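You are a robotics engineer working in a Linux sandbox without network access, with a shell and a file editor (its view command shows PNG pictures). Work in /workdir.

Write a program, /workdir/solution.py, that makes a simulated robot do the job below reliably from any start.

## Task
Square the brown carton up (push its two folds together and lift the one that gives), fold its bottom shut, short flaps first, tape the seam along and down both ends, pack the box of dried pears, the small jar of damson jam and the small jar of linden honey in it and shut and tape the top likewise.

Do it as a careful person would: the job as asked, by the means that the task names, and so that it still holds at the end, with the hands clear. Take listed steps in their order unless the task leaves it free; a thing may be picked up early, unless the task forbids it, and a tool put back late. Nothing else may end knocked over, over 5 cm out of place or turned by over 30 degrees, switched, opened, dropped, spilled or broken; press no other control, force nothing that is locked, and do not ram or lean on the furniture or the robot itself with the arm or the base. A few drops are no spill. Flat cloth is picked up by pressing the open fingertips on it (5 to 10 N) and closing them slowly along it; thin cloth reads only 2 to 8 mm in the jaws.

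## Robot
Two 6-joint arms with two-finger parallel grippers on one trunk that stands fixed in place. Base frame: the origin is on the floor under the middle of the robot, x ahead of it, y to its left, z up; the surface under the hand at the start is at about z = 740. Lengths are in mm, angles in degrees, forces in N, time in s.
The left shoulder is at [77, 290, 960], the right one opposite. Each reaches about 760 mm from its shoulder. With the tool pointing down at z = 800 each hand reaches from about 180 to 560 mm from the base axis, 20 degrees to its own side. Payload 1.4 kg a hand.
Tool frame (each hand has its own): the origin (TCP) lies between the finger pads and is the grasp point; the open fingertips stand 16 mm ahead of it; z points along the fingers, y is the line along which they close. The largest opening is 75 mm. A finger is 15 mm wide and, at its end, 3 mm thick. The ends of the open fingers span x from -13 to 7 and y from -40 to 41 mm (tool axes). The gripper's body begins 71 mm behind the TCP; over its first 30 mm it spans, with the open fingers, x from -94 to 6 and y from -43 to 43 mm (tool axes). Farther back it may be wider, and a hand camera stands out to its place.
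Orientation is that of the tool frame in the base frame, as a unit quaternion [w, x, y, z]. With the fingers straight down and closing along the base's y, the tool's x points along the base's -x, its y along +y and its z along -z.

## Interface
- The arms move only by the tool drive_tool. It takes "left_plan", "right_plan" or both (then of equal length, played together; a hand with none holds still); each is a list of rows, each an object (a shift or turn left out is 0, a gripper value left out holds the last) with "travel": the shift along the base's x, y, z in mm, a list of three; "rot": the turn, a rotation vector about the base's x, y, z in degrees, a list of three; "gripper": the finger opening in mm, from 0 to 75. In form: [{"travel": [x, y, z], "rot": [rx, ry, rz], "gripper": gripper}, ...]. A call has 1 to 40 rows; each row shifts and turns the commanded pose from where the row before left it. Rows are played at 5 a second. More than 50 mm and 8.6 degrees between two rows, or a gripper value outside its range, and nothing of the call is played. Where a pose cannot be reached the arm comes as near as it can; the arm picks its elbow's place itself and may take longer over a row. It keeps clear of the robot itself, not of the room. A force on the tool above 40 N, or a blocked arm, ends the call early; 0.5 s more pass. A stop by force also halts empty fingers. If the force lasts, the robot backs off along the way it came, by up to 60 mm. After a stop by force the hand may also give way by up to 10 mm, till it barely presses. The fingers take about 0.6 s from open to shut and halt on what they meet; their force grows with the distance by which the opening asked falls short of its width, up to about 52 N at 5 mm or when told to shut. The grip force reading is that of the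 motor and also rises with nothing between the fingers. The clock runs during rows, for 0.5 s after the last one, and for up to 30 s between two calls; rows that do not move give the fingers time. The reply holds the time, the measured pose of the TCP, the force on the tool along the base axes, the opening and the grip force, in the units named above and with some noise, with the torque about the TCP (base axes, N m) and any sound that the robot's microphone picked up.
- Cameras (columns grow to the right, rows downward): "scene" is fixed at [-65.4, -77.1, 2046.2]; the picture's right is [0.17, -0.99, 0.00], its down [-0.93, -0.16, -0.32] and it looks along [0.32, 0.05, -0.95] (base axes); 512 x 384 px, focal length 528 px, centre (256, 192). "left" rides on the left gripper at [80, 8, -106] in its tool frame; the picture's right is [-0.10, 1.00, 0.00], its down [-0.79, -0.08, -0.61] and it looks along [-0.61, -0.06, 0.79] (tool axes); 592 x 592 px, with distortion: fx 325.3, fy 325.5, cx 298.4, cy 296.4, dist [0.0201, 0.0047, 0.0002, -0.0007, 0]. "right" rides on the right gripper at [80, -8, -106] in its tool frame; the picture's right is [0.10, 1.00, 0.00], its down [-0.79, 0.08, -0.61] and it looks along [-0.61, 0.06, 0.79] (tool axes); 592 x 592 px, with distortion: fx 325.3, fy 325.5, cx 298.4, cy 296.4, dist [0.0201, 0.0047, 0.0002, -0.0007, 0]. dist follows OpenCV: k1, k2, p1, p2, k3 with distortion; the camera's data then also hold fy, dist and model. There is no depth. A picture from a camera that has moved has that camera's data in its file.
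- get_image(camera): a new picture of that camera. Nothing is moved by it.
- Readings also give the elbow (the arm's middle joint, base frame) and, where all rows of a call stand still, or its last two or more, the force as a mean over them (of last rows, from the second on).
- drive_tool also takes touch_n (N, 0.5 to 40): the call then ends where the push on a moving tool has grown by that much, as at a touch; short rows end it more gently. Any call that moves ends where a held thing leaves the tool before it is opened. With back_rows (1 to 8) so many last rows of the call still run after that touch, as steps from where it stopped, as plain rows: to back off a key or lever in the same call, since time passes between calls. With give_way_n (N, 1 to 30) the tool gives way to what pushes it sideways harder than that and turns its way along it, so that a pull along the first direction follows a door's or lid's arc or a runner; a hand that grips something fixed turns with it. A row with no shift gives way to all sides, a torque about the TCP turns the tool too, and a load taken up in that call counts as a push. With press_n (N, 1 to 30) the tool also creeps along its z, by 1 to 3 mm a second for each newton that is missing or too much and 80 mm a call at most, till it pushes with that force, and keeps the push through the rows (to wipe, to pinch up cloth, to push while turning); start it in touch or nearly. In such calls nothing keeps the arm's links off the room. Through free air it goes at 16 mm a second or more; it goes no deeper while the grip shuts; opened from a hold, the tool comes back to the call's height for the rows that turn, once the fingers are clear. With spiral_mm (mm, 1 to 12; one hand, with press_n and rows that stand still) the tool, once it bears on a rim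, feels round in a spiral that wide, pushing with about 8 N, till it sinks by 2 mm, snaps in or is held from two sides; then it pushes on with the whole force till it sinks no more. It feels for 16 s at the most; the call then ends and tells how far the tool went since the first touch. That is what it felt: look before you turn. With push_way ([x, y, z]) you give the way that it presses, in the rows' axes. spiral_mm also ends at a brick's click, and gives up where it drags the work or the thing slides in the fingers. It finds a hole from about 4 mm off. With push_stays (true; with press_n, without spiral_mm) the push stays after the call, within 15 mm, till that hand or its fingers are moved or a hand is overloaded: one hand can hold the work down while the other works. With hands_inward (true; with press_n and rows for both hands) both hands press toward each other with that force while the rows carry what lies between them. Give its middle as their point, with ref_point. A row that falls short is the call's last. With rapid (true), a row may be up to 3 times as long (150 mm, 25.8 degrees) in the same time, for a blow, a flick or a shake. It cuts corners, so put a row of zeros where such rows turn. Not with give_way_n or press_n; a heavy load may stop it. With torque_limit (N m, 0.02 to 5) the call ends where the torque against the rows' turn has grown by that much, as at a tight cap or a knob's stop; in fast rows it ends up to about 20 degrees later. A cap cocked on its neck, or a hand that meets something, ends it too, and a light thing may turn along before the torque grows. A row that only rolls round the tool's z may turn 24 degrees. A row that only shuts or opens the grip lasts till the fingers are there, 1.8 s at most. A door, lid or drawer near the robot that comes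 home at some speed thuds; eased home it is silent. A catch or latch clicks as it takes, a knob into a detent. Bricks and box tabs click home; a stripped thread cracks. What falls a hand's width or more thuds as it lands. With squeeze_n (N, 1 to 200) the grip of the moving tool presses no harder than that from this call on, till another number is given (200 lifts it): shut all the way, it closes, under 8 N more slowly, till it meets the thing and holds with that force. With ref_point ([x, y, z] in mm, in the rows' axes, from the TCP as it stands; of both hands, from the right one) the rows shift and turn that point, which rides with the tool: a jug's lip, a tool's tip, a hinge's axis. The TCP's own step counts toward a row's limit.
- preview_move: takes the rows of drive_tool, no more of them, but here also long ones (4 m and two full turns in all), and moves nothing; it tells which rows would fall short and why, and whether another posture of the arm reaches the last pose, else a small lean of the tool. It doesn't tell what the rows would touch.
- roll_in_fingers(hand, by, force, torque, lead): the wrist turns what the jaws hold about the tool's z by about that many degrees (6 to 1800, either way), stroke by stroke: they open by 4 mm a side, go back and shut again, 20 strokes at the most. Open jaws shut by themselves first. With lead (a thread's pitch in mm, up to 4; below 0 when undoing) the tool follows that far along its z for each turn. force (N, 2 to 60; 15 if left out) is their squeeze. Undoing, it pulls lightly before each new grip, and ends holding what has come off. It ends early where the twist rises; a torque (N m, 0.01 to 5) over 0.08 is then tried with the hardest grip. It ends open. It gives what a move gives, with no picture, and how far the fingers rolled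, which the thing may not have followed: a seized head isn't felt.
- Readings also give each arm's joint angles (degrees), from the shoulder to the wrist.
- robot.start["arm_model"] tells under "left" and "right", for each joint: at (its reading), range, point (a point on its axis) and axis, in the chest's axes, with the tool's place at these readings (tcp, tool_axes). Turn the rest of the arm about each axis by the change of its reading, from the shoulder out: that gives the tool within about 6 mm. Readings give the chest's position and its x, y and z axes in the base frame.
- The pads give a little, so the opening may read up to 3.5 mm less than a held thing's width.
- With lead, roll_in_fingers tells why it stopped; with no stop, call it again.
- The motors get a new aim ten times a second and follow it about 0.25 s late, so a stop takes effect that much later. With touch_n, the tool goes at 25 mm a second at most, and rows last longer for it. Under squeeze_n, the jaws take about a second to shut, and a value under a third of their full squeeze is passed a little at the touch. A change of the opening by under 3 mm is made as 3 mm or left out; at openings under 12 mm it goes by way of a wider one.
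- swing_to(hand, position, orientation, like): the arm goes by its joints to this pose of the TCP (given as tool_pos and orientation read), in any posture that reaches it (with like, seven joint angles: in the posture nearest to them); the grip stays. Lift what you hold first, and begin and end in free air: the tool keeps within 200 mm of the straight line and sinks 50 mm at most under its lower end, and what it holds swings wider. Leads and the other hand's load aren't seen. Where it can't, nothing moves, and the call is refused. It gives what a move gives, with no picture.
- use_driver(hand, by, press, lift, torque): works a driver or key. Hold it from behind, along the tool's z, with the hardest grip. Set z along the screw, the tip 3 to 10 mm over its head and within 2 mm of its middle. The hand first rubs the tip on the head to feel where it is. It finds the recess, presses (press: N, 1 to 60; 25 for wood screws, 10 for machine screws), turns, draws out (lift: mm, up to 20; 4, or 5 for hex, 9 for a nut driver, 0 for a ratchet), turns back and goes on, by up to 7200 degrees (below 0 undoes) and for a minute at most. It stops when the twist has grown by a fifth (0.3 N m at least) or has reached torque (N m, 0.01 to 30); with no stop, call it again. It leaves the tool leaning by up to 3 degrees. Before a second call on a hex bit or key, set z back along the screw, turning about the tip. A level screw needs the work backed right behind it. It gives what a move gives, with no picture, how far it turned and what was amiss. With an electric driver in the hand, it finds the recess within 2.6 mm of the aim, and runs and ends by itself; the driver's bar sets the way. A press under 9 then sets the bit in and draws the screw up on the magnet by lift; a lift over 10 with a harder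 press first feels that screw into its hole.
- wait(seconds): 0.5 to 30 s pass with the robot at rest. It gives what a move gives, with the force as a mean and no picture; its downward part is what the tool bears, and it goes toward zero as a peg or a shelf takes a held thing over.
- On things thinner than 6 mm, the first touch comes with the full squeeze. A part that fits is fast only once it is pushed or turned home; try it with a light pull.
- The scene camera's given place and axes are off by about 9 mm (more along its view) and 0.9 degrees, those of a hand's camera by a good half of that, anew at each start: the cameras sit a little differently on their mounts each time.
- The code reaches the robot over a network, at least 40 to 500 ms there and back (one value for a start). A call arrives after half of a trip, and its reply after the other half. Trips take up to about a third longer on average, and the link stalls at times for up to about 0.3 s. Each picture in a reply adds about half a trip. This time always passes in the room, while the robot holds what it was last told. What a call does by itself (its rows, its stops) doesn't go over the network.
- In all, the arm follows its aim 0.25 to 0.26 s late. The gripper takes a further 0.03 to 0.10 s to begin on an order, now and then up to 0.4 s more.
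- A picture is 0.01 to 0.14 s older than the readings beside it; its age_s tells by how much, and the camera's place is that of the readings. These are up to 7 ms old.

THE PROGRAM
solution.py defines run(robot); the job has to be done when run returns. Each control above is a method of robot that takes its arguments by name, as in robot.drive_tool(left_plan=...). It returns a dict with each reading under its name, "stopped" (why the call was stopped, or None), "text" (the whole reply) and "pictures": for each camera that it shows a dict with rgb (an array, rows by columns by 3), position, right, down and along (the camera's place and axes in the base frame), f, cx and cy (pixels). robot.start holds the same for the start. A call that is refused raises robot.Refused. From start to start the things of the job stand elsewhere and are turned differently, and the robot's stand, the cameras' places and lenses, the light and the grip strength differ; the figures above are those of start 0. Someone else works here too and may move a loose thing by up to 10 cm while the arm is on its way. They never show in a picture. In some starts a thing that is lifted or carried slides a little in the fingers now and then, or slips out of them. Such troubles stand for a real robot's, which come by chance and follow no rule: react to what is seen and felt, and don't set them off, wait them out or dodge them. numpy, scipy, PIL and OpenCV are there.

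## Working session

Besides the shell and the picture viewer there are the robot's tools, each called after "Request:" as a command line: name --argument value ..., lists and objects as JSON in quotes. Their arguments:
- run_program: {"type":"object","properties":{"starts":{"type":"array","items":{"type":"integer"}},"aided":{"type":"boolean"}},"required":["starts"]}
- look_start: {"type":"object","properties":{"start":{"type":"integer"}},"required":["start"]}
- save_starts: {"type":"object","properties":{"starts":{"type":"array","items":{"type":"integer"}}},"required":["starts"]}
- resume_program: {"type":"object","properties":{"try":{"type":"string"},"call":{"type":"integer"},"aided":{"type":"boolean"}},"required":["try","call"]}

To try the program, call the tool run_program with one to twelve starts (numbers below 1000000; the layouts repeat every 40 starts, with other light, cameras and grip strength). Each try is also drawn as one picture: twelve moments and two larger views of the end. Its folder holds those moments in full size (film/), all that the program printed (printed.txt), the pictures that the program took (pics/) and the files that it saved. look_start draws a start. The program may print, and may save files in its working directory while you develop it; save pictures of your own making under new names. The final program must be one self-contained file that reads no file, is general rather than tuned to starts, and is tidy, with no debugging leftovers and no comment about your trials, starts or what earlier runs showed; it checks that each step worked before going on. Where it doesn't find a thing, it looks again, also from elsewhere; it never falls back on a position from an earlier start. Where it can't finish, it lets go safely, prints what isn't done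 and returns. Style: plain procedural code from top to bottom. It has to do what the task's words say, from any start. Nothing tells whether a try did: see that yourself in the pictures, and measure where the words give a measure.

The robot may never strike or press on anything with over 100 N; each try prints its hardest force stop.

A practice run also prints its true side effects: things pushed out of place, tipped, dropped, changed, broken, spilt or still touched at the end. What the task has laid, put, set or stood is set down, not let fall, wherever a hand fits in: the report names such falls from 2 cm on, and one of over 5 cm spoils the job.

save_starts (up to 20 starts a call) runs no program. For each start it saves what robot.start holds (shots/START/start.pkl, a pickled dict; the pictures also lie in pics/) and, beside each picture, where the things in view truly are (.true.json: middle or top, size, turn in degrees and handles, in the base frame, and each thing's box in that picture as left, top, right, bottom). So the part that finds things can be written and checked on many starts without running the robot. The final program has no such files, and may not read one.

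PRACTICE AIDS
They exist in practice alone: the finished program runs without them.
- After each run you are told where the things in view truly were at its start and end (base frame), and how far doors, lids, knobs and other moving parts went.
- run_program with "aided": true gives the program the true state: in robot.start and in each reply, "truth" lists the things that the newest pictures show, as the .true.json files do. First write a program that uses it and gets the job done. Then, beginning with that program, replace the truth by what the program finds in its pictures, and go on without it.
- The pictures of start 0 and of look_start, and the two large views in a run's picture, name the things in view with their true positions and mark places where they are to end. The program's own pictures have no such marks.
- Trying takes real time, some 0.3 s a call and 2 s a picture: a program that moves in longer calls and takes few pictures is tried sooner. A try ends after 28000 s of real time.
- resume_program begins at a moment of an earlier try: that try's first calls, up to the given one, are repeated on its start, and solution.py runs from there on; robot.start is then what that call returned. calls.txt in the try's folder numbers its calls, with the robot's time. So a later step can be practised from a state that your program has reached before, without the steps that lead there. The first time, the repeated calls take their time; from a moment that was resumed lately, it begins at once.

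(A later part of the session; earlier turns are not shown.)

```bash
cd /workdir; cat dev/d.py
```

```text
# ---------------------------------------------------------------- looking round

SURVEY = [((300, 150, 985), (-15, 85, 0)), ((430, 190, 930), (0, 75, 25)), ((400, 150, 890), (-20, 40, 0)),
          ((450, 230, 960), (-45, 45, -90)), ((330, 200, 920), (-50, 55, -40)), ((440, 400, 970), (-55, 60, -20)),
          ((400, 300, 900), (-30, 35, 55)), ((330, 370, 990), (0, 83, 0))]
HEAVE = 4 * UP                                       # a light push, in N


def around(best, low, high, step=8):
    """Values between two limits, those nearest to the best one first."""
    return sorted(np.r_[np.arange(best, low - 1, -step), np.arange(best + step, high + 1, step)], key=lambda v: abs(v - best))


def outward(hand, point):
    """The level way from a hand's shoulder to a point."""
    return vec(point[0] - 60, point[1] - 300 * SIDE[hand], 0)


def first_fit(hand, options, need=6):
    """The first of some lists of waypoints that the hand reaches with room to spare, else the best of them."""
    best = None
    for option in options:
        spare = margin(hand, *option)
        if spare > need:
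            return option
        if best is None or spare > best[0]:
            best = (spare, option)
    if best is None or best[0] < -3:
        raise Trouble("the %s hand finds no way to its work" % hand)
    return best[1]


def raised(hand, w, height, grip=None):
    """The waypoint with the fingertips at a height at least, and leaned as far as the arm needs for that."""
    tip = w["p"] + w["R"] @ TIP
    across = np.cross(UP, outward(hand, tip))
    return first_fit(hand, ([at(vec(*tip[:2], max(height, tip[2])), turn(across, -lean) @ w["R"], grip)]
                            for lean in around(0, -25, 70, 5)))[0]


def over_to(hand, w, height):
    """Waypoints that go up to a height, across, and down to w."""
    up = raised(hand, ARM[hand]["goal"], height)
    return [up] + swing(hand, raised(hand, w, height, w["grip"]), up) + [w]


def crowded(one, other):
    """Whether two hands at these waypoints are close together."""
    return cdist(*(HAND @ w["R"].T + w["p"] for w in (one, other))).min() < 50


def travel(robot, height=TABLE + 220, exact=True, **goals):
    """Bring one or both hands to their goals by way of a height; where they would meet, the left one makes way."""
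    paths = {hand: over_to(hand, w, height) for hand, w in goals.items()}
    if len(paths) == 2 and any(crowded(*[path[:i][-1] for path in paths.values()]) for i in range(1, 16)):
        for hand, w in (("left", resting("left")), ("right", goals["right"]), ("left", goals["left"])):
            travel(robot, height, exact, **{hand: w})
        return
    for hand in goals:
        ARM[hand]["bias"] = np.zeros(6)
        if ARM[hand]["adrift"]:
            anchor(robot, hand)
    go(robot, **paths, speed=220, spin=42, exact=exact)


def resting(hand):
    return at(vec(300, 340 * SIDE[hand], TABLE + 240), tool(5 * SIDE[hand], 70))


def rest(robot, *hands):
    travel(robot, exact=False, **{hand: resting(hand) for hand in hands})


def viewing(hand, target, distance, slope, aside=0):
    """A waypoint from which the hand's camera looks down at a target; where the hand must roll, its fingers go outward."""
    heading, sight = bearing(outward(hand, target)) + aside, turn(Y, 24)
    return first_fit(hand, ([at(target, tool(heading, dip, -roll * SIDE[hand]) @ sight, 75, spot=vec(80, 0, -106) + far * sight[2])]
                            for dip in around(slope, 10, 85, 6) for roll in range(0, 106, 15)
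                            for far in (distance, distance + 50, distance - 50)))[0]


def look(robot, target, distance, slope, hands=None, aside=0, height=TABLE + 220):
    """Pictures of a target from the given hands, or else from those on its side while the other one rests."""
    goals = {} if hands else {hand: resting(hand) for hand in ARM}
    hands = hands or [hand for hand, s in SIDE.items() if target[1] * s > -170]
    for hand in hands:
        goals[hand] = viewing(hand, target + 40 * (len(hands) - 1) * SIDE[hand] * Y, distance, slope, aside)
    if len(hands) == 2 and crowded(*goals.values()):
        hands, goals["left"] = ["right"], resting("left")
    travel(robot, height, False, **goals)
    pause(robot, 0.7)
    return [take(robot, hand) for hand in hands]


def look_round(robot, swerve=0):
    """Pictures of the whole table from many postures of both arms."""
    views = []
    rest(robot, *ARM)
    for point, (heading, dip, roll) in SURVEY:
        go(robot, **{hand: swing(hand, at(vec(1, s, 1) * point, tool(heading * s + swerve, dip, roll * s), 0))
                     for hand, s in SIDE.items()}, speed=240, spin=42)
        pause(robot, 0.7)
        views += [take(robot, hand) for hand in ARM]
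    return views


def footprint(name, pose):
    """Discs (x, y, radius) that cover a thing on the table."""
    discs = {"gun": [(-130, -18, 28), (-80, -18, 28), (-30, -20, 35), (38, 8, 56), (120, -35, 45)],
             BOX: [(-30, 0, 30), (0, 0, 27), (30, 0, 30)]}.get(name, [(0, 0, 27)])
    return np.array([(*spot_of(pose, (x, y, 0))[:2], radius) for x, y, radius in discs])


def room_round(discs, but=None):
    """The least gap between some discs and the loose things that are known to be on the table."""
    others = np.vstack([footprint(name, ROOM[name]) for name in (*GOODS, "gun") if name != but and ROOM.get(name) is not None]
                       + [(0, 0, 0)])
    return (np.linalg.norm(discs[:, None, :2] - others[:, :2], axis=2) - discs[:, None, 2] - others[:, 2]).min()


def hand_room(w, but=None):
    """The least gap between the low parts of a hand at a waypoint and the loose things."""
    points = np.vstack(placed(gripper_solids(w["grip"] or 0) + [BOOM, MOTOR, (MOTOR[::2] + MOTOR[1::2]) / 2], w["p"], w["R"]))
    low = points[points[:, 2] < TABLE + 82]
    return room_round(low * vec(1, 1, 0) + 4 * UP, but) if len(low) else np.inf


def touch_table(robot, views):
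    """Put both hands' fingertips lightly on bare spots of the table; gives the joint angles there."""
    bare = cv2.erode(np.uint8(plan_view(views, "table", TABLE) > 0), np.ones((13, 13), np.uint8)) > 0
    goals, touches = {}, {}
    for hand, s in SIDE.items():
        spots = sorted(table_grid(TABLE)[::4, ::4][bare[::4, ::4]], key=lambda p: length(p - vec(400, 200 * s, TABLE)))
        options = ([at(p, tool(bearing(outward(hand, p)), 90), 0)] for p in spots if p[1] * s > 60 and inside_table(p, 25))
        goals[hand] = first_fit(hand, (option for option in options if hand_room(option[0]) > 20))[0]
    travel(robot, TABLE + 130, **{hand: moved(w, 20 * UP, 0) for hand, w in goals.items()})
    for depth in (0, 5, 10, 15, 20):
        if len(touches) < 2:
            go(robot, **{hand: moved(w, -depth * UP, push=-HEAVE) for hand, w in goals.items() if hand not in touches}, speed=30)
            pause(robot, 0.5)
            touches.update({hand: arm["q"] - arm["zero"] for hand, arm in ARM.items() if where(hand)[2] > TABLE - depth - 1})
    go(robot, **{hand: moved(w, 20 * UP) for hand, w in goals.items()})
    rest(robot, *ARM)
    return list(touches.items())


def find_all(views, points):
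    find_edges(views, points)
    ROOM["gun"], ROOM["flat"] = find_gun(views), find_flat(views)
    if ROOM["gun"] is None or ROOM["flat"] is None:
        return False
    ROOM.update({name: find_good(views, name) for name in GOODS})
    return all(ROOM[name] is not None for name in GOODS)


def recalibrate(robot, views, pairs, touches=()):
    points = calibrate(views, pairs, touches)
    if points is None:
        set_errors(np.zeros(30))
    pause(robot, 0.5)
    for hand, arm in ARM.items():
        arm["goal"] = at(where(hand), arm["R"])
    for view in views:
        view["place"], view["axes"] = camera_pose(view)
    return points is not None and find_all(views, points)


def survey(robot):
    """Learn the arms' errors, and find the table, the carton, the things to be packed and the tape gun."""
    views = []
    for swerve in (0, -15, 15):
        views = views[-16:] + look_round(robot, swerve)
        balance(views)
        pairs = matches(views)
        if recalibrate(robot, views, pairs) and recalibrate(robot, views, pairs, touch_table(robot, views)):
            ROOM["home"] = ROOM["gun"]
            ROOM["work"] = min(max(415, ROOM["near"] + 85), ROOM["back"] - 142)
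            return
    raise Trouble("the carton, the tape gun or a thing to be packed was not found")


# ---------------------------------------------------------------- picking and putting

def find(views, name, allowed=None):
    return find_gun(views, allowed) if name == "gun" else find_good(views, name, allowed)


def seek(robot, name):
    """Look for a thing that is not where it was, first round that place and then all over the table."""
    seen = find(look(robot, spot_of(ROOM[name]), 380, 55, ("right" if name == "gun" else "left",)), name)
    for target in (vec(400, 200, TABLE), vec(550, 50, TABLE), vec(330, -50, TABLE), vec(550, -400, TABLE)):
        if seen is None:
            seen = find(look(robot, target, 420, 43), name)
    if seen is None:
        raise Trouble("the %s was not found again" % name)
    ROOM[name] = seen


def backed(w, distance, grip=None):
    return moved(w, -distance * w["R"] @ UP, grip)


def grasp_at(pose, point, R, pad, opening=75):
    """A grasp that puts the tool's point `pad` on a point of a thing; the waypoint's spot is the thing's foot."""
    return at(spot_of(pose), R, opening, spot=pad + R.T @ (spot_of(pose) - spot_of(pose, point)))


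def carried(grasp, pose, goal, lift=0, grip=None):
    """The waypoint that puts a thing, taken at a pose with this grasp, at another pose."""
    return at(spot_of(goal, lift * UP), turn(UP, goal[2] - pose[2]) @ grasp["R"], grip, spot=grasp["spot"])


def choose_grasp(hand, name, grasps, spare=0):
    """The first grasp that the hand can reach clear of other things, or None."""
    for w in grasps:
        if min(margin(hand, w, backed(w, 60), moved(w, 25 * UP)) - 2, hand_room(w, name), hand_room(backed(w, 60, w["grip"]), name)) > 3 + spare:
            return w
    return None


def pick(robot, name, grasps):
    """Take hold of a thing after a last look at it; gives the grasp, or None if none is within reach."""
    hand, width, weight, squeeze = ("right", 21, 3.8, 200) if name == "gun" else ("left", 44, 1.3, 25 if GOODS[name][1] is LID else 12)
    for _ in range(7):
        planned = choose_grasp(hand, name, grasps(ROOM[name]))
        if planned is None:
            return None
        travel(robot, ROOM["clear"], **{hand: backed(planned, 60, 75)})
        seen = find([take(robot, hand)], name, near(ROOM[name], 130))
        if seen is None:
            seek(robot, name)
            continue
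        ROOM[name] = seen
        w = min(grasps(seen), key=lambda w: length(turn_between(w["R"], planned["R"])) + length(w["p"] - planned["p"]))
        if length(w["p"] - planned["p"]) > 12 or length(turn_between(w["R"], planned["R"])) > 8:
            continue
        go(robot, **{hand: backed(w, 30, w["grip"])}, speed=80, exact=True)
        go(robot, **{hand: w}, speed=50, exact=True)
        if abs(grip(robot, hand, 0, squeeze) - width) < 5:
            ARM[hand].update(load=(weight, w["spot"]), taken=w)
            ROOM.update(taken=name, held=(w["spot"], w["R"].T @ turn(UP, seen[2])))
            dbg_pick(name)
            return w
        grip(robot, hand, 75)
        go(robot, **{hand: backed(w, 60)}, speed=80)
    raise Trouble("the %s could not be taken hold of" % name)


def let_go(robot, hand, opening):
    w = moved(ARM[hand]["goal"], max(0, off_goal(hand)[2] - 4) * UP)
    ARM[hand]["load"], ROOM["taken"] = (0, TIP), None
    go(robot, **{hand: w})
    grip(robot, hand, opening)
    go(robot, **{hand: backed(w, 50)}, speed=70)


def loose_grasps(name, pose):
    """Ways to take one of the goods with the left hand, the steepest first."""
    ahead = bearing(outward("left", pose))
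    if GOODS[name][1] is LID:
        return [grasp_at(pose, 66 * UP, tool(ahead + aside, dip), vec(-1, 0, 5))
                for dip in around(90, 26, 122) for aside in (0, 30, -30, 60, -60)]
    return [grasp_at(pose, 47 * UP, tool(pose[2] + end, dip), vec(0, 0, 0)) for dip in around(90, 50, 122) for end in (0, 180)]


def packing_grasps(name, pose):
    """Grasps from straight above that leave the hand's body room between the open flaps."""
    if GOODS[name][1] is LID:
        return [grasp_at(pose, 66 * UP, tool(bearing(outward("left", pose)) + aside, 90), vec(-1, 0, 7)) for aside in around(0, -90, 90, 15)]
    return [grasp_at(pose, vec(-30 * end, 0, 44), tool(pose[2] + 90 - 90 * end, 90), TIP, 66) for end in (1, -1)]


def parked(name, pose, ready, spare=0):
    """Whether a thing is out of the way of the work and, if it is to be ready, can be taken for packing."""
    discs = footprint(name, pose)
    return ((discs[:, 1] - discs[:, 2]).min() > 198 + spare and room_round(discs, name) > 8 + spare
            and (not ready or choose_grasp("left", name, packing_grasps(name, pose), spare / 2) is not None))


def hinders_box(name, pose):
    """Whether a jar would stand close to the box while that cannot be taken where it is."""
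    box = ROOM[BOX]
    return name != BOX and box is not None and length((pose - box)[:2]) < 175 and choose_grasp("left", BOX, loose_grasps(BOX, box)) is None


def ways_to_park(name, grasp):
    """Waypoints that take a held thing to free places at the left; a narrow table's near end is kept for the box."""
    pose, first = ROOM[name], max(290, ROOM["near"] + 33)
    kept = 140 * (ROOM["left"] < 335 and name != BOX and ROOM[BOX] is not None)
    spots = sorted(block(np.arange(first + kept, 630, 8), np.arange(min(400, ROOM["left"] - 33), 230, -7), (0,)), key=lambda p: p[0] - p[1] / 5)
    wishes = (np.interp(ROOM["left"] - first, (-30, 100), (18, 45)), True), (18, True), (18, False)
    for (gap, ready), (x, y, _), aside in itertools.product(wishes, spots, around(0, -60, 60, 20)):
        goal = vec(x, y, pose[2] + bearing(outward("left", (x, y))) - bearing(outward("left", pose)) + aside)
        discs, down = footprint(name, goal), carried(grasp, pose, goal)
        if (inside_table(discs, 32).all() and room_round(discs, name) > gap and margin("left", down) > 4
                and min(hand_room(backed(down, far, 65), name) for far in (0, 50)) > 8 and parked(name, goal, ready, 10)
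                and not (gap > 18 and hinders_box(name, goal))):
            course = np.linspace(pose, goal, 15)
            low = min(min(room_round(footprint(name, p), name), hand_room(carried(grasp, pose, p, 15, 46), name)) for p in course) > 20
            yield [raised("left", carried(grasp, pose, p, 25 if low else 95), 0) for p in course[::7]] + [moved(down, 12 * UP)]


def pull_nearer(robot, name):
    """Draw the box nearer with a fingertip on its top, mostly along its length so that it does not tip."""
    seek(robot, name)
    pose = ROOM[name]
    ahead = outward("left", pose)
    along, across = (-np.sign(way @ ahead) * way for way in turn(UP, pose[2]).T[:2])

    def options():
        for end, far, aside in itertools.product((along, -along), (100, 60), (40, 20)):
            pull = far * (end * np.cos(np.radians(aside)) + across * np.sin(np.radians(aside)))
            top = spot_of(pose, 60 * UP) + 12 * end - 17 * across
            if pull @ unit(ahead) < -20 and min(room_round(footprint(name, pose + t * pull), name) for t in (0.3, 0.6, 1)) > 12:
                paths = ([at(top + shift, tool(bearing(ahead), dip, roll), 0) for shift in (15 * UP, 0 * UP, pull)]
                         for dip in range(70, 20, -7) for roll in (-90, 90))
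                yield from (path for path in paths if min(hand_room(w, name) for w in path) > 8)

    above, on, end = first_fit("left", options())
    travel(robot, ROOM["clear"], left=above)
    go(robot, left=[moved(on, push=-HEAVE), moved(end, push=-HEAVE), end, moved(end, 40 * UP)], speed=45)
    ROOM[name] = pose + end["p"] - on["p"]
    seek(robot, name)


def park(robot, name, ready=False):
    """Move one of the goods to the left, out of the way."""
    put_down = False
    for _ in range(8):
        if parked(name, ROOM[name], ready or not put_down) and (put_down or not hinders_box(name, ROOM[name])):
            return
        grasp = pick(robot, name, lambda pose: loose_grasps(name, pose))
        if grasp is None:
            if GOODS[name][1] is LID:
                break
            pull_nearer(robot, name)
            continue
        path = first_fit("left", ways_to_park(name, grasp), 4)
        go(robot, left=path, speed=100, exact=True)
        go(robot, left=moved(path[-1], -14 * UP), speed=30)
        let_go(robot, "left", 68)
        put_down = True
        foot = path[-1]["p"] + path[-1]["R"] @ grasp["spot"]
        ROOM[name] = vec(*foot[:2], ROOM[name][2] + turn_between(grasp["R"], path[-1]["R"])[2])
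        seen = find([take(robot, "left")], name, near(foot, 60))
        if seen is None:
            seek(robot, name)
        else:
            ROOM[name] = seen
    raise Trouble("the %s could not be moved out of the way" % name)


def make_room(robot):
    for name in sorted(GOODS, key=lambda name: length(outward("left", ROOM[name]))):
        park(robot, name)


# ---------------------------------------------------------------- squaring the carton up

def look_flat(robot):
    for aside in (0, 25, -25):
        seen = find_flat(look(robot, spot_of(ROOM["flat"]), 380, 43, aside=aside, height=TABLE + 130))
        if seen is not None:
            ROOM["flat"] = seen
            return seen
    raise Trouble("the flat carton was not found again")


def dragging(path, force):
    """The path with a push along it, to overcome friction."""
    return path[:1] + [dict(b, push=b["push"] + force * (b["p"] - a["p"]) / (length(b["p"] - a["p"]) + 0.5)) for a, b in zip(path, path[1:])]


def follow_paths(robot, paths, height):
    travel(robot, height, **{hand: path[0] for hand, path in paths.items()})
    go(robot, **{hand: path[1:] for hand, path in paths.items()}, speed=55, spin=15)


def steer(robot, course, left_tip, hands=tuple(ARM), press=4):
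    """Lead the carton through a course of poses with the left fingertip on its top and the right one across from it."""
    def options(s):
        for dip, inward, follow in itertools.product(around(74, 58, 98), (35, 55, 15), (1, 0.5)):
            path = dragging([at(spot_of(p, vec(s, s, 1) * left_tip), tool(follow * (p[2] - course[:, 2].mean()) - s * inward, dip), 0, -press * UP)
                             for p in course], 0.6 * press)
            yield [moved(path[0], 20 * UP, 0)] + path + [moved(path[-1]), moved(path[-1], 20 * UP)]

    follow_paths(robot, {hand: first_fit(hand, options(SIDE[hand])) for hand in hands}, TABLE + max(130, left_tip[2] + 40))


def lay_out(robot):
    """Slide the flat carton until it lies between the arms; gives its lowest wall's pose."""
    goal = vec(min(max(412, ROOM["near"] + 65), ROOM["back"] - 132), -105, -90)
    for attempt in range(7):
        pose = look_flat(robot)
        error = vec(*(goal - pose)[:2], wrap(goal[2] - pose[2]))
        if length(error[:2]) < 15 + 3 * attempt and abs(error[2]) < 4 + attempt:
            return vec(*spot_of(pose, -70 * X)[:2], pose[2])
        if length(outward("left", pose)) > 660:
            rest(robot, "left")
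            steer(robot, np.linspace(pose, (*goal[:2], pose[2]), 7), 9 * UP, ("right",))
            continue
        step = np.clip(error[2], -50, 50)
        course = np.linspace(pose, (*goal[:2], pose[2] + step), 7)
        for p in course[1:]:
            p[0] -= max(0, np.vstack(on_table(FLAT, p))[:, 0].max() - ROOM["back"] + 10)
        steer(robot, course, (115 * turn(UP, -pose[2] - step / 2) @ Y).clip((-115, -95, 9), (115, 95, 9)))
    raise Trouble("the flat carton could not be slid into place")


def fold_hands(pose, angle, force, holder="left", away=0, up=0, back=0):
    """One fingertip at the tube's fold on the table, the other at the fold across from it, lifted by an angle."""
    a = turn(UP, pose[2]) @ X * SIDE[holder]
    far = turn(UP, pose[2]) @ Y
    low = spot_of(pose) - 103 * a + 2 * UP
    high = spot_of(pose) + 100 * a + 2 * UP + 142 * (a * np.cos(np.radians(angle)) + UP * np.sin(np.radians(angle)))
    slope, lean = np.interp(angle, (60, 110), (1, 0.65)), np.interp(angle, (20, 100), (0, 0.2))
    return {holder: at(low - back * a + up * UP, frame(a - slope * UP, -far), 0, force * a - 3.5 * UP * (up == 0)),
            "right" if holder == "left" else "left":
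                at(high + away * a + up * UP, frame(0.18 * a - UP + lean * far, -far), 0, force * unit(low - high))}


def both(robot, *steps, **how):
    return go(robot, **{hand: [step[hand] for step in steps] for hand in ARM}, **how)


def square_up(robot):
    """Push the flat carton's folds together and lift one, on past square, so that it springs back to square."""
    for _ in range(8):
        pose, corner = look_lying(robot) if "carton" in ROOM else (None, 2)
        if 76 < corner < 100:
            return pose
        if corner < 20:
            pose = ROOM["carton"] = lay_out(robot)
        holder, start = ("left", corner) if corner < 90 else ("right", 180 - corner)
        pose = vec(*spot_of(pose, -10 * SIDE[holder] * X)[:2], pose[2])
        travel(robot, TABLE + (130 if corner < 10 else 200), **fold_hands(pose, start - 2, 0, holder, 28, 12))
        both(robot, fold_hands(pose, start - 2, 0, holder, 22), fold_hands(pose, start - 2, 0, holder, -3), speed=30)
        if corner < 20:
            both(robot, *[fold_hands(pose, angle, force) for angle, force in
                          ((0, 6), (6, 6), (7, 24), (7, 24), (7, 24), (12, 19), (20, 12), (30, 7), (42, 4))], speed=30)
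        if length(where("left") - where("right")) > 332:
            both(robot, fold_hands(pose, 3, 4), fold_hands(pose, 0, 0), fold_hands(pose, 0, 0, away=20, up=5, back=20), speed=40)
        else:
            angles = np.linspace(max(start, 50), 134, 8)
            both(robot, *[fold_hands(pose, angle, 2, holder) for angle in angles], speed=45)
            pause(robot, 5)
            both(robot, *[fold_hands(pose, angle, 0, holder) for angle in np.linspace(134, 78, 5)],
                 fold_hands(pose, 78, 0, holder, 35, 10, 35), speed=45)
    raise Trouble("the carton could not be squared up")


def look_lying(robot):
    """The pose of the lying tube and the angle between its walls."""
    guess = ROOM["carton"]
    for aside in (0, 20, -20):
        seen = find_lying(look(robot, spot_of(guess, 50 * UP), 400, 42, aside=aside), guess, (85, 10))
        if seen:
            ROOM["carton"] = seen[0]
            return seen
    raise Trouble("the carton was not found again")
```

```bash
cd /workdir; cat dev/c.py
```

```text
# ---------------------------------------------------------------- finding things

BOARD = 3.7
LID = [drum(22.5, 60, 72)]
PEARS = [block((-50, 50), (-22.5, 22.5), (0, 60))]
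BOX = "box of dried pears"
GOODS = {BOX: ("green", PEARS), "jar of damson jam": ("red", LID), "jar of linden honey": ("yellow", LID)}
ROLL = vec(38, 7.5, 0)                                                                # the middle of the tape gun's roll
GUN = [block((-153, -23), (-29, -7), (14, 44)), drum(38, 53, 54) + ROLL]             # its red handle and hub
OVERTURNED = [block((-153, -30), (7, 29), (5, 35))]                                   # the handle is all that shows then
PLATE = vec((-27, -33, 2), (-27, 27, 2), (78, 27, 2), (150, -45, 2), (135, -60, 2))
LIES = ((0, 0), (180, -4), (-90, -21), (-90, 47), (90, -6))                           # its roll and pitch: on a side, on an edge
ROOM = {"white": {}, "clear": TABLE + 130, "face": 1, "fell": False}


def ramp(value, low, high):
    return np.clip((value - low) / (high - low), 0, 1)


def hues(view):
    """For each pixel: red against green, green against blue, and brightness, as logarithms."""
    level = np.log(cv2.GaussianBlur(np.float32(view["rgb"]), (0, 0), 0.8) + 8)
    return np.dstack([level[..., 0] - level[..., 1], level[..., 1] - level[..., 2], level[..., 1]])


def sample(view, image, points):
    """An image's values at the pixels of some points, and which of these the view shows."""
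    spots, depth = pixels(view, points)
    rows, columns = view["open"].shape
    c, r = np.int32(spots[..., 0].clip(0, columns - 1) + 0.5), np.int32(spots[..., 1].clip(0, rows - 1) + 0.5)
    return image[r, c], view["open"][r, c] & (depth > 30) & (c % (columns - 1) > 0) & (r % (rows - 1) > 0)


def table_grid(z):
    x, y = np.mgrid[140:800:4.0, -800:560:4.0]
    return np.dstack([x, y, np.full_like(x, z)])


def balance(views):
    """Note the hue that the bare table has in each camera."""
    for camera in {view["camera"] for view in views}:
        samples = [sample(view, hues(view), table_grid(TABLE)[55:110, 80:280]) for view in views if view["camera"] == camera]
        seen = np.vstack([values[shown & (values[..., 2] < 5.5)] for values, shown in samples])
        seen = seen[np.argsort(seen[:, 0] + seen[:, 1])]
        ROOM["white"][camera] = np.median(seen[len(seen) // 8:len(seen) * 3 // 8], axis=0)


def tint(view, colour):
    """How surely each pixel has a colour, from 0 to 1."""
    a, b, light = np.moveaxis(hues(view) - ROOM["white"][view["camera"]], 2, 0)
    if colour == "card":
        return ramp(a + b, 0.14, 0.28) * ramp(a, 0.03, 0.09) * ramp(a - b, 0.35, 0.2)
    if colour == "green":
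        return ramp(b - a, 0.15, 0.3) * ramp(-a - 0.15 * b, -0.02, 0.03)
    if colour == "red":
        return ramp(a - b, 0.15, 0.45)
    if colour == "yellow":
        return ramp(b - 2 * a, 0.04, 0.17) * ramp(b, 0.12, 0.28) * np.maximum(ramp(a + 0.15 * b, -0.02, 0.03), view["rgb"][..., 0] > 245)
    return ramp(np.hypot(a, b), 0.22, 0.14) * ramp(light, -1.0, -0.7)


def plan_view(views, colour, z):
    """A map of the level z: above 0 where the views agree that it has the colour, below 0 where they deny it."""
    grid, votes, count = table_grid(z), 0, 0.5
    for view in views:
        values, shown = sample(view, tint(view, colour), grid)
        votes, count = votes + shown * (2 * values - 1), count + shown
    return np.float32(votes / count)


def on_table(solids, pose):
    return placed(solids, vec(pose[0], pose[1], TABLE), turn(UP, pose[2]))


def spot_of(pose, offset=(0, 0, 0)):
    """A point given in the axes of a thing that lies at a pose (x, y, turn) on the table."""
    return vec(pose[0], pose[1], TABLE) + turn(UP, pose[2]) @ offset


def search(views, colour, solids, turns, allowed):
    """The rough pose on the table where these solids of a colour fit best; `allowed` picks among places."""
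    votes = plan_view(views, colour, TABLE + max(solid[:, 2].max() for solid in solids) - 4)
    grid, best = table_grid(TABLE), []
    for angle in turns:
        stamp = np.zeros((121, 121), np.float32)
        for solid in placed(solids, 0, turn(UP, angle)):
            cv2.fillConvexPoly(stamp, cv2.convexHull(np.int32(solid[:, 1::-1] * 4 + 960)), 1, shift=4)
        ring = cv2.dilate(stamp, np.ones((15, 15))) - cv2.dilate(stamp, np.ones((7, 7)))
        score = cv2.filter2D(votes, -1, stamp / stamp.sum()) - cv2.filter2D(votes.clip(0), -1, ring / ring.sum())
        score[~allowed(grid)] = -9
        best.append((score.max(), *grid.reshape(-1, 3)[score.argmax(), :2], angle))
    return vec(*max(best)[1:])


def standing_out(sure, shown, size):
    """Three layers: how far each pixel's colour stands out from those round it, how sure that colour is, and what is shown."""
    sure, shown = np.float32(sure), np.float32(shown)
    around = cv2.blur(sure * shown, (size, size)) / (cv2.blur(shown, (size, size)) + 1e-3)
    return np.dstack([(sure - 0.15 - 0.7 * around) * shown, sure * shown, shown])


def climb(score, x, steps, scales):
    """The numbers near x that score best; those with a step of 0 stay as they are."""
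    ways = np.diag(steps)[np.flatnonzero(steps)]
    for scale in scales:
        simplex = scale * np.eye(len(ways) + 1, len(ways), -1)
        x = x + minimize(lambda y: -score(x + y @ ways), simplex[0], method="Nelder-Mead",
                         options={"initial_simplex": simplex, "xatol": 0.05, "fatol": np.inf, "maxfev": 400}).x @ ways
    return x


def fit(views, colour, shape, guess, steps):
    """Vary a shape's numbers until its outline covers a colour best; gives them and the share of it with that colour."""
    def cover(x):
        solids, total = shape(x), np.zeros(3)
        for view, corner, layers in crops:
            mask = outline(view, solids, corner, layers.shape[:2])
            total += np.array(cv2.mean(layers, mask)[:3]) * cv2.countNonZero(mask)
        return total

    crops, reach = [], (np.vstack(shape(vec(*guess)))[:, None] + block((-50, 50), (-50, 50), (-10, 30))).reshape(-1, 3)
    for view in views:
        c, r, width, height = cv2.boundingRect(outline(view, [reach]))
        if width > 10 and height > 10:
            crops.append((view, (c, r), standing_out(*(image[r:r + height, c:c + width] for image in (tint(view, colour), view["open"])), 25)))
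    x = climb(lambda y: cover(y)[0], vec(*guess), steps, (1.5, -1, 0.5))
    best = cover(x)
    return x, best[1] / (best[2] + 30)


def carton_solids(corner=90, upper=(0, 0, 0, 0), lower=(0, 0, 0, 0)):
    """The carton's walls and flaps round its middle, x along the seam and z through the tube.

    `corner` is the angle between the walls; the flaps' angles go round from the long one at -y."""
    lean = 70 * turn(UP, corner) @ X
    corners, solids = [-100 * X - lean, 100 * X - lean, 100 * X + lean, -100 * X + lean], []
    for i in range(4):
        a, b, half = corners[i], corners[(i + 1) % 4], (50.5, 46.5)[i % 2]
        along = unit(b - a)
        out = vec(along[1], -along[0], 0)
        solids.append(a + block((0, length(b - a)), (0, BOARD), (-half, half)) @ [along, out, UP])
        for end, angle in ((UP, np.radians(upper[i])), (-UP, np.radians(lower[i]))):
            axes = [along, out * np.cos(angle) + end * np.sin(angle), end * np.cos(angle) - out * np.sin(angle)]
            solids.append(a + half * end + block((2, length(b - a) - 2), (0, BOARD), (0, 70)) @ axes)
    return solids


def lying_solids(corner):
    """The open tube on a long wall, round the middle of that wall's underside."""
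    R = turn(X, 90)
    return placed(carton_solids(corner), R @ turn(UP, corner) @ X * 70 + BOARD * UP, R)


FLAT = placed(lying_solids(2), -70 * X, np.eye(3))


def near(point, distance):
    return lambda grid: np.hypot(grid[..., 0] - point[0], grid[..., 1] - point[1]) < distance


def inside_table(points, rim):
    x, y = points[..., 0], points[..., 1]
    return (x > ROOM["near"] + rim) & (y > ROOM["right"] + rim) & (y < ROOM["left"] - rim)


def against_table(view):
    """The view without the pixels that look past the table at the floor, which may be as brown as the card."""
    sights = np.dstack([(np.indices(view["open"].shape[::-1]).T - view["centre"]) / view["f"], view["open"] * 0 + 1]) @ view["axes"].T
    ends = view["place"] + sights * (TABLE - view["place"][2]) / sights[..., 2:].clip(-9, -0.05)
    return dict(view, open=view["open"] & (inside_table(ends, 4) | (sights[..., 2] > -0.4)))


def find_flat(views):
    """The pose of the flat carton; its x leads from the end with the short wall on top to that with the long one."""
    views = [against_table(view) for view in views]
    guess = search(views, "card", FLAT, range(0, 180, 5), lambda grid: inside_table(grid, 30))
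    pose, share = fit(views, "card", lambda x: on_table(FLAT, x), guess, (6, 6, 2))
    if share < 0.8:
        return None
    slits = []
    for end in (-1, 1):
        strip = block(30 * end + np.arange(-12, 13), np.r_[-110:-55:4, 58:112:4], (11,))
        light = [sample(view, hues(view)[..., 2], on_table([strip], pose)[0].reshape(25, -1, 3)) for view in views]
        slits.append(np.hstack([(values - values.mean(0))[:, shown.all(0)] for values, shown in light] + [np.zeros((25, 1))]).mean(1).min())
    return vec(pose[0], pose[1], wrap(pose[2] + (0 if slits[0] < slits[1] else 180)))


def fit_gun(views, guess):
    pose, share = fit(views, "red", lambda x: on_table(GUN if ROOM["face"] > 0 else OVERTURNED, x), guess, (5, 5, 3))
    return vec(pose[0], pose[1], wrap(pose[2])) if share > 0.6 else None


def find_gun(views, allowed=None):
    """The pose of the lying gun: where its colour is best matched, else where it was last seen if it is seen there."""
    views, seen = [against_table(view) for view in views], None
    if ROOM["face"] > 0:
        seen = fit_gun(views, search(views, "red", GUN, range(0, 360, 6), allowed or (lambda grid: inside_table(grid, 40))))
    return fit_gun(views, ROOM["gun"]) if seen is None and ROOM.get("gun") is not None else seen


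def find_fallen_gun(views):
    """The pose of the gun that may lie on either side or on an edge; notes how it lies."""
    def match(pose, parts, hub_side):
        handle, roll, plate, *hubs = on_table(parts, pose)
        total = np.zeros(3)
        for view, (red, orange) in zip(views, images):
            behind = int((view["place"] - plate[0]) @ turn(UP, pose[2]) @ hub_side < 0)
            hub, tape, cover = outline(view, [hubs[behind]]), outline(view, [roll]), outline(view, [plate] * behind)
            for image, mask in ((red, hub | outline(view, [handle]) & ~tape), (orange, tape & ~hub)):
                total += np.array(cv2.mean(image, mask & ~cover)[:3]) * cv2.countNonZero(mask & ~cover)
        return total

    views, found = [against_table(view) for view in views], []
    images = [[standing_out(tint(view, colour), view["open"], size) for colour, size in (("red", 61), ("card", 121))] for view in views]
    grid = table_grid(TABLE)[::3, :180:3].reshape(-1, 1, 3)
    for roll, pitch in LIES:
        R = turn(Y, pitch) @ turn(X, roll)
        parts = [(part - 29 * UP) @ R.T for part in (GUN[0], drum(55, 4, 54) + ROLL, PLATE, GUN[1], GUN[1] - 50 * UP,
                                                     block(range(-143, -30, 15), (-18,), (29,)), drum(46, 29, 29)[::10] + ROLL)]
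        parts = [part - np.vstack(parts)[:, 2].min() * UP for part in parts]
        scores = np.zeros((36, len(grid)))
        for i, (view, pair), k in itertools.product(range(36), zip(views, images), (0, 1)):
            values, shown = sample(view, pair[k][..., 0], grid + parts[5 + k] @ turn(UP, -10 * i))
            scores[i] += (values * shown).sum(1)
        for i in np.argsort(-scores.max(1))[:3]:
            guess = vec(*grid[scores[i].argmax(), 0, :2], 10 * i)
            pose = climb(lambda x: match(x, parts[:5], R @ UP)[0], guess, (8, 8, 5), (1,))
            found.append((*match(pose, parts[:5], R @ UP), *pose, roll, pitch))
    dbg_gun(found)
    _, matched, area, x, y, angle, *lie = max(found)
    if matched < 0.65 * area + 500:
        return None
    ROOM.update(lie=lie, face=round(np.cos(np.radians(lie[0]))))
    return vec(x, y, wrap(angle))


def find_good(views, name, allowed=None):
    """The pose of one of the things to be packed, anywhere on the table unless `allowed` says where."""
    colour, solids = GOODS[name]

    def anywhere(grid):
        on_gun = near(spot_of(ROOM["gun"], 30 * X), 80)(grid) | near(spot_of(ROOM["gun"], -90 * X), 80)(grid)
        return inside_table(grid, 0) & ~on_gun & (allowed(grid) if allowed else True)

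    turns = range(0, 180, 10) if solids is PEARS else (0,)
    guess = search(views, colour, solids, turns, anywhere)
    pose, share = fit(views, colour, lambda x: on_table(solids, x), guess, (5, 5, 5 if solids is PEARS else 0))
    return pose if share > 0.42 else None


def find_edges(views, points):
    """Note the table's near and side edges, and how far ahead the foot of what stands at its back begins."""
    bare, grid = plan_view(views, "table", TABLE) > 0, table_grid(TABLE)
    first = max([0, *np.flatnonzero(bare[:70, 75:275].mean(1) < 0.12) + 1])
    ROOM["near"] = grid[first, 0, 0]
    beyond = grid[0, bare[first:].sum(0) < 8, 1]
    ROOM["left"], ROOM["right"] = min([*beyond[beyond > 250], 500.0]), max([*beyond[beyond < -450], -800.0])
    x, y, z = points.T
    tall = (x > 480) & (np.abs(y + 100) < 400) & (z > TABLE + 90) & (z < TABLE + 280)
    ROOM["back"] = np.percentile((x - 0.65 * (z - TABLE))[tall], 10) if tall.sum() > 10 else 700.0


def find_lying(views, guess, corner):
    """The pose of the tube that lies on a long wall, and the angle between its walls."""
    views = [against_table(view) for view in views]
    fits = [fit(views, "card", lambda x: on_table(lying_solids(x[3]), x), (*guess, start), (8, 8, 3, 6)) for start in corner]
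    x, share = max(fits, key=lambda found: found[1])
    dbg_fit('lying',x,share)
    return (x[:3], x[3]) if share > 0.8 else None


def standing_solids(flaps, upright, corner=90):
    """The carton on its shut bottom, or bottom up on the edges of its open top flaps."""
    return placed(carton_solids(corner, flaps, (90 * upright,) * 4), (54.2 if upright else 120.5) * UP, np.eye(3))


def find_standing(views, guess, flaps, upright):
    """The pose of the standing carton, from guesses of it and of the angles of its upper flaps."""
    def shape(x):
        return on_table(standing_solids(x[4:].clip(-40, 90), upright, x[3]), x)

    views, shear = [against_table(view) for view in views], 0 if upright else 4
    x, share = fit(views, "card", shape, (*guess, 90, *flaps), (12, 12, 5, shear, 0, 0, 0, 0))
    x, share = fit(views, "card", shape, x, (0, 0, 0, 0, 10, 10, 10, 10))
    x, share = fit(views, "card", shape, x, (3, 3, 2, shear, 0, 0, 0, 0))
    dbg_fit('standing',x,share)
    return x[:3] if share > 0.85 else None


def find_tumbled(views, guess):
    """The pose of the carton with one end taped shut, and how many quarter turns toward the robot would set it upright."""
    def shape(x):
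        return on_table([block((-103.5, 103.5), (-x[3] / 2, x[3] / 2), (0, 322 - x[3]))], x)

    x, share = fit([against_table(view) for view in views], "card", shape, (*guess, 161), (12, 12, 5, 12))
    dbg_fit('tumbled',x,share)
    if share < 0.85:
        return None
    if x[3] < 163:
        return x[:3], 2 if tape_seen(views, x, vec(0, 0, 175), Y).sum() > 4 else 0
    return x[:3], 1 if tape_seen(views, x, vec(0, -87, 73), UP).sum() > 4 else -1


def flap_angles(views, pose, hinge):
    """How far the right and the left long flap are folded in: the angles at which their rims lie on edges in the views."""
    angles = np.arange(-20, 93, 2)
    rim = np.vstack([block(range(-90, 91, 10), (2,), (70,)), block((-98, 98), (2,), range(30, 70, 8))])
    rims = np.array([on_table([rim * (1, side, 1) @ turn(X, -side * angle) + (0, 70 * side, hinge) for angle in angles], pose) for side in (-1, 1)])
    score = 0
    for view in views:
        edges = cv2.dilate(np.hypot(*np.gradient(hues(view)[..., 2])), np.ones((3, 3)))
        values, shown = sample(view, ramp(edges, 0.015, 0.05), rims)
        score = score + np.where(shown, values, 0.3).mean(2)
    return angles[cv2.blur(score, (3, 1)).argmax(1)]


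def find_held_gun(view, gun):
    """The foot and the axes of the gun in the right hand's axes, from a guess of them; None if it is not there."""
    arm = ARM["right"]

    def held(x):
        return vec(x[0], x[1], 0) + turn(UP, x[2]) @ gun[0], turn(UP, x[2]) @ gun[1]

    x, share = fit([view], "red", lambda x: placed(placed(GUN, *held(x)), arm["p"], arm["R"]), np.zeros(3), (4, 1, 1))
    return held(x) if share > 0.8 else None


def tape_seen(views, pose, middle, across):
    """For each of eight stretches of a seam, whether a view shows it more orange or shinier than the card on both sides."""
    points = on_table([middle + block(range(-88, 89, 25), (-45, -12, 12, 45), (0,)) @ [X, across, UP]], pose)[0].reshape(8, 4, 3)
    samples = [sample(view, hues(view) @ (3, 1, 2), points) for view in views]
    return np.any([(warmth @ (-0.5, 0.5, 0.5, -0.5) > 0.27) & (warmth[:, 1:3].max(1) > warmth[:, ::3].max(1) + 0.15) & shown.all(1)
                   for warmth, shown in samples], axis=0)


def find_roller(before, after, point, axes):
    """How far beside and above a point the gun's roller has come into a view along the seam; None if it has not."""
    offsets = block((0,), range(-70, 71), range(-50, 51)).reshape(141, 101, 3) @ axes.T
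    change, shown = sample(after, np.abs(hues(after) - hues(before))[..., :2].sum(2), point + offsets)
    stamp = np.full((71, 45), -0.5, np.float32)
    stamp[10:-10, 10:] = 1
    score = cv2.filter2D(np.float32(shown * (2 * ramp(change, 0.12, 0.3) - 1)), -1, stamp / stamp.clip(0).sum())[30:-30, 25:-25]
    return offsets[30:-30, 25:-25].reshape(-1, 3)[score.argmax()] if score.max() > 0.4 else None
```

```bash
cd /workdir; cat dev/g.py dev/h.py dev/x.py dev/x1.py; cat mk.sh ss.sh
```

```text
# ---------------------------------------------------------------- turning the carton over and packing it

def tumble(robot, pose, turns):
    """Lift the carton by a fingertip on each end, a little off its middle, ease it through a quarter turn and set it down."""
    ahead, start, high, end = (24, 108, 158, 96) if turns == 2 else (-2 * turns, 73, 127, 84)
    # The fingertips' gap to the carton, their height, their roll together and against each other, and their push.
    steps = ((22, start, -27, 0, 0), (6, start, -27, 0, 0), (0, start, -27, 0, 2), (0, start, -27, 0, 7), (0, high, -27, 0, 7),
             (0, high, 27, 0, 7), (0, high, 12, 20, 7), (0, high, 12, -20, 7), (0, high, 12, 20, 7), (0, high - 8, 20, 0, 7),
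             (0, end + 8, 27, 0, 7), (0, end - 2, 27, 0, 5), (0, end - 2, 27, 0, 0), (28, end + 4, 27, 0, 0), (28, 205, 0, 0, 0))

    def options(hand):
        s = SIDE[hand]
        inward = s * turn(UP, pose[2]) @ X
        for aside, dip in sorted(itertools.product(range(0, 31, 6), range(12, 33, 4)), key=length):
            path = [at(spot_of(pose, (0, ahead, height)) - (104 + away) * inward,
                       tool(bearing(inward) + s * aside, dip, s * (np.sign(turns) * roll - 70) + rub), 0, force * inward)
                    for away, height, roll, rub, force in steps]
            if min(map(hand_room, path)) > 8 and min((HAND @ w["R"].T + w["p"])[:, 2].min() for w in path) > TABLE + 10:
                yield path

    follow_paths(robot, {hand: first_fit(hand, options(hand)) for hand in ARM}, TABLE + HINGE[False] + 40)


def turn_over(robot):
    """Turn the bottom-up carton upright in two quarter turns."""
    if "tumbling" not in ROOM:
        ROOM["tumbling"] = turn_carton(robot, False, vec(ROOM["work"] - 12, -70, -94))
    for aside in (-20, -20, -20, 0, 20, 0, -20):
        seen = find_tumbled(look(robot, spot_of(ROOM["carton"], 90 * UP), 440, 50, None, aside, TABLE + 230), ROOM["carton"])
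        if seen:
            ROOM["carton"], turns = seen
            dbg('turns',turns)
            if not turns:
                return
            tumble(robot, *seen)
    raise Trouble("the carton did not come upright")


def put_in(robot, pose, name, end):
    """Stand one of the goods on the carton's floor: a jar at either end (-1, 1), or the box across the middle (0)."""
    def inside(height, along=62):
        return at(spot_of(pose, (along * end, 0 if end else -8, 2 * BOARD + height)), tool(pose[2] + 90 + 90 * end, 90), spot=grasp["spot"])

    rest(robot, "right")
    park(robot, name, True)
    grasp = pick(robot, name, lambda place: packing_grasps(name, place))
    if grasp is None:
        raise Trouble("the %s is out of reach" % name)
    high = TABLE + HINGE[True] + 155
    go(robot, left=raised("left", grasp, TABLE + 130), speed=100)
    go(robot, left=over_to("left", raised("left", inside(0, 38), high - 5), high), speed=120, exact=True)
    for w in (raised("left", inside(125, 42), 0), inside(72), inside(40), inside(15)):
        go(robot, left=[w, w], speed=45)
        if off_goal("left")[2] > 14:
            raise Trouble("the %s met something on its way into the carton" % name)
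        go(robot, left=w, exact=True)
    go(robot, left=inside(-3), speed=25)
    dbg('down')
    let_go(robot, "left", 56)
    go(robot, left=raised("left", inside(135), 0), speed=80)


def lies_inside(robot, pose, name):
    """Whether a look from above shows one of the goods in the carton."""
    def within(grid):
        return (np.abs((grid - spot_of(pose)) @ turn(UP, pose[2]))[..., :2] < (95, 65)).all(-1)

    seen = find_good(look(robot, spot_of(pose, 60 * UP), 340, 82, ("left",)), name, within)
    dbg_inside(name,seen)
    return seen is not None and within(spot_of(seen))


def pack(robot, name, end):
    ROOM["clear"] = TABLE + HINGE[True] + 100
    pose = shift_carton(robot, True, OPEN, vec(ROOM["work"], 20, -126), 8 * abs(end))
    if ("carried", name) not in ROOM or not lies_inside(robot, pose, name):
        ROOM["carried", name] = True
        put_in(robot, pose, name, end)
        if not lies_inside(robot, pose, name):
            raise Trouble("the %s is not seen in the carton" % name)
    ROOM[name] = None


# ---------------------------------------------------------------- the job

def free_hands(robot):
    """Let go of the carton, put back what a hand carries, and draw both hands back."""
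    for k, hand in enumerate(sorted(ARM, key=lambda hand: ARM[hand]["load"][0]) * 2):
        arm, aside = ARM[hand], 30 * (k > 1) * SIDE[hand] * Y
        if k > 1 and length(where(hand, 0 * UP) - resting(hand)["p"]) < 30:
            continue
        try:
            pause(robot, 0.5)
            start_afresh(robot, hand)
            if arm["load"][0] and arm["gap"] > 12:
                go(robot, **{hand: first_fit(hand, ([moved(backed(arm["goal"], far), 15 * UP)] for far in (130, 80, 30, 0)))}, speed=60)
                travel(robot, TABLE + (250 if hand == "left" else 150), False, **{hand: raised(hand, moved(arm["taken"], 110 * UP), 0)})
                go(robot, **{hand: moved(arm["taken"])}, speed=28)
                let_go(robot, hand, 60)
            elif not arm["load"][0] and where(hand)[2] < TABLE + 260:
                grip(robot, hand, min(arm["gap"] + 20, 75))
                go(robot, **{hand: first_fit(hand, ([moved(backed(arm["goal"], far), aside)] for far in (45, 25, 0)))}, speed=60)
            arm["load"] = (0, TIP)
            travel(robot, TABLE + 270, False, **{hand: resting(hand)})
        except (Trouble, robot.Refused) as trouble:
            print("The %s hand could not be drawn back: %s." % (hand, trouble))


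def tidy_up(robot):
    move_gun(robot, ROOM["home"])
    rest(robot, *ARM)


STEPS = [("finding the things", survey),
         ("making room", make_room),
         ("squaring the carton up", stand_up),
         ("folding the bottom", fold, False),
         ("taping one half of the bottom", tape, False, False),
         ("taping the other half of the bottom", tape, False, True),
         ("turning the carton over", turn_over),
         *[("packing the " + name, pack, name, end) for name, end in zip(GOODS, (0, -1, 1))],
         ("folding the top", fold, True),
         ("taping one half of the top", tape, True, False),
         ("taping the other half of the top", tape, True, True),
         ("putting the tape gun back", tidy_up)]


def carry_out(robot, title, step, *details):
    """Do a step, and begin it anew after a mishap; gives whether it worked."""
    for _ in range(4):
        try:
            step(robot, *details)
            return True
        except (Trouble, robot.Refused) as trouble:
            print("Trouble in %s: %s." % (title, trouble))
            dbg_trouble()
            free_hands(robot)
            if any(arm["load"][0] for arm in ARM.values()):
                break
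    return False


def run(robot):
    note(robot.start)
    for hand in ARM:
        start_afresh(robot, hand)
    for done, step in enumerate(STEPS):
        if not carry_out(robot, *step):
            print("Not done: %s." % ", ".join(title for title, *_ in STEPS[done:]))
            return
    print("The carton is packed, shut and taped.")
LAST=99
def dbg_fit(kind,x,share):
    if DRY: return
    t=''
    if TR and kind=='standing':
        p,c,f,up=true_standing(TR);e=x[:3]-p;e[2]=wrap(e[2],180);t='err %s'%e
    print(ROBOT[0].n,kind,x[:4].round().astype(int),'%.2f'%share,t,tr() if kind=='lying' or share<0.9 else '')
def truth_of(name): return next((t for n,t in TR.items() if n.endswith(name)),None)
def dbg_pick(name):
    t=truth_of(name)
    if t: print(ROBOT[0].n,'pick',name[-5:],ROOM[name].round(),'err',ROOM[name][:2]-t['centre'][:2])
def dbg_inside(name,seen):
    t=truth_of(name)
    if t: p=true_standing(TR)[0];print(ROBOT[0].n,'inside',name[-5:],seen,turn(UP,-p[2])@(t['centre']-spot_of(p)),t.get('tilt'))
def dbg_trouble():
    dbg(' '.join('%s line %d'%(f.name,f.lineno) for f in traceback.extract_tb(sys.exc_info()[2])[1:5]))
def main(robot):
    k=resumed(robot);first=int(k['name'][1:])+1 if k and k['name'][0]=='m' else 0
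    if k and not first: ROOM['carton']=k['pose'];first={'q':2,'u4':3,'w':4,'y':5}[k['name']]
    if DRY: FP=[vec(412,-105,-90),vec(420,-120,-128),vec(535,-315,-128)];globals().update(find_flat=lambda v:FP.pop() if FP[1:] else FP[0],find_standing=lambda v,g,f,u:g,find_lying=lambda v,g,c:(g,88),lies_inside=lambda r,p,n:look(r,spot_of(p,60*UP),340,82,("left",)),find_tumbled=lambda v,g,T=[0,1,2]:(g,T.pop()),tape_seen=lambda v,p,h,a:np.full(8,abs(p[2]+60)<15),flap_angles=lambda *a:(52,52))
    for i in range(first,min(LAST+1,len(STEPS))):
        if not carry_out(robot,*STEPS[i]): print('FAILED',STEPS[i][0]);return
        if i==0: print({k:round(ROOM[k]) for k in('near','left','right','back','work')},ROOM['gun'])
        mark(robot,'m%d'%i)
    print('ALL DONE')
def dbg_gun(o): print(ROBOT[0].n,'fallen',[int(max(x[0] for x in o if x[-2:]==l)) for l in LIES],'%.2f'%(max(o)[1]/(max(o)[2]+1)),vec(*max(o)[2:]),[TR.get('red tape gun',{}).get(k) for k in('centre','yaw','tilt')])
def main(robot):
    resumed(robot);ROOM['taken']='gun'
    try: move_gun(robot,vec(425,-500,30))
    except Trouble as e: print(e);dbg_trouble();free_hands(robot)
    print(TR['red tape gun'])
cd /workdir; cat $(ls dev/[a-h].py) dev/dbg.py "$@" > solution.py; [ -n "$NODRY" ] && python3 -m py_compile solution.py || python3 dev/dry.py
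# short status of a batch
cd /workdir; n=${1:-$(ls runs | tail -1 | cut -c1-3)}; for d in runs/${n}_*; do echo "== $d $(grep MARK $d/out.txt | awk '{printf "%s@%s ",$2,$4}')"; grep -E "^Trouble|FAILED|ALL DONE|^END|^run line|could not be drawn" $d/out.txt | cut -c1-${W:-150} | uniq -c | cut -c7-; done
```

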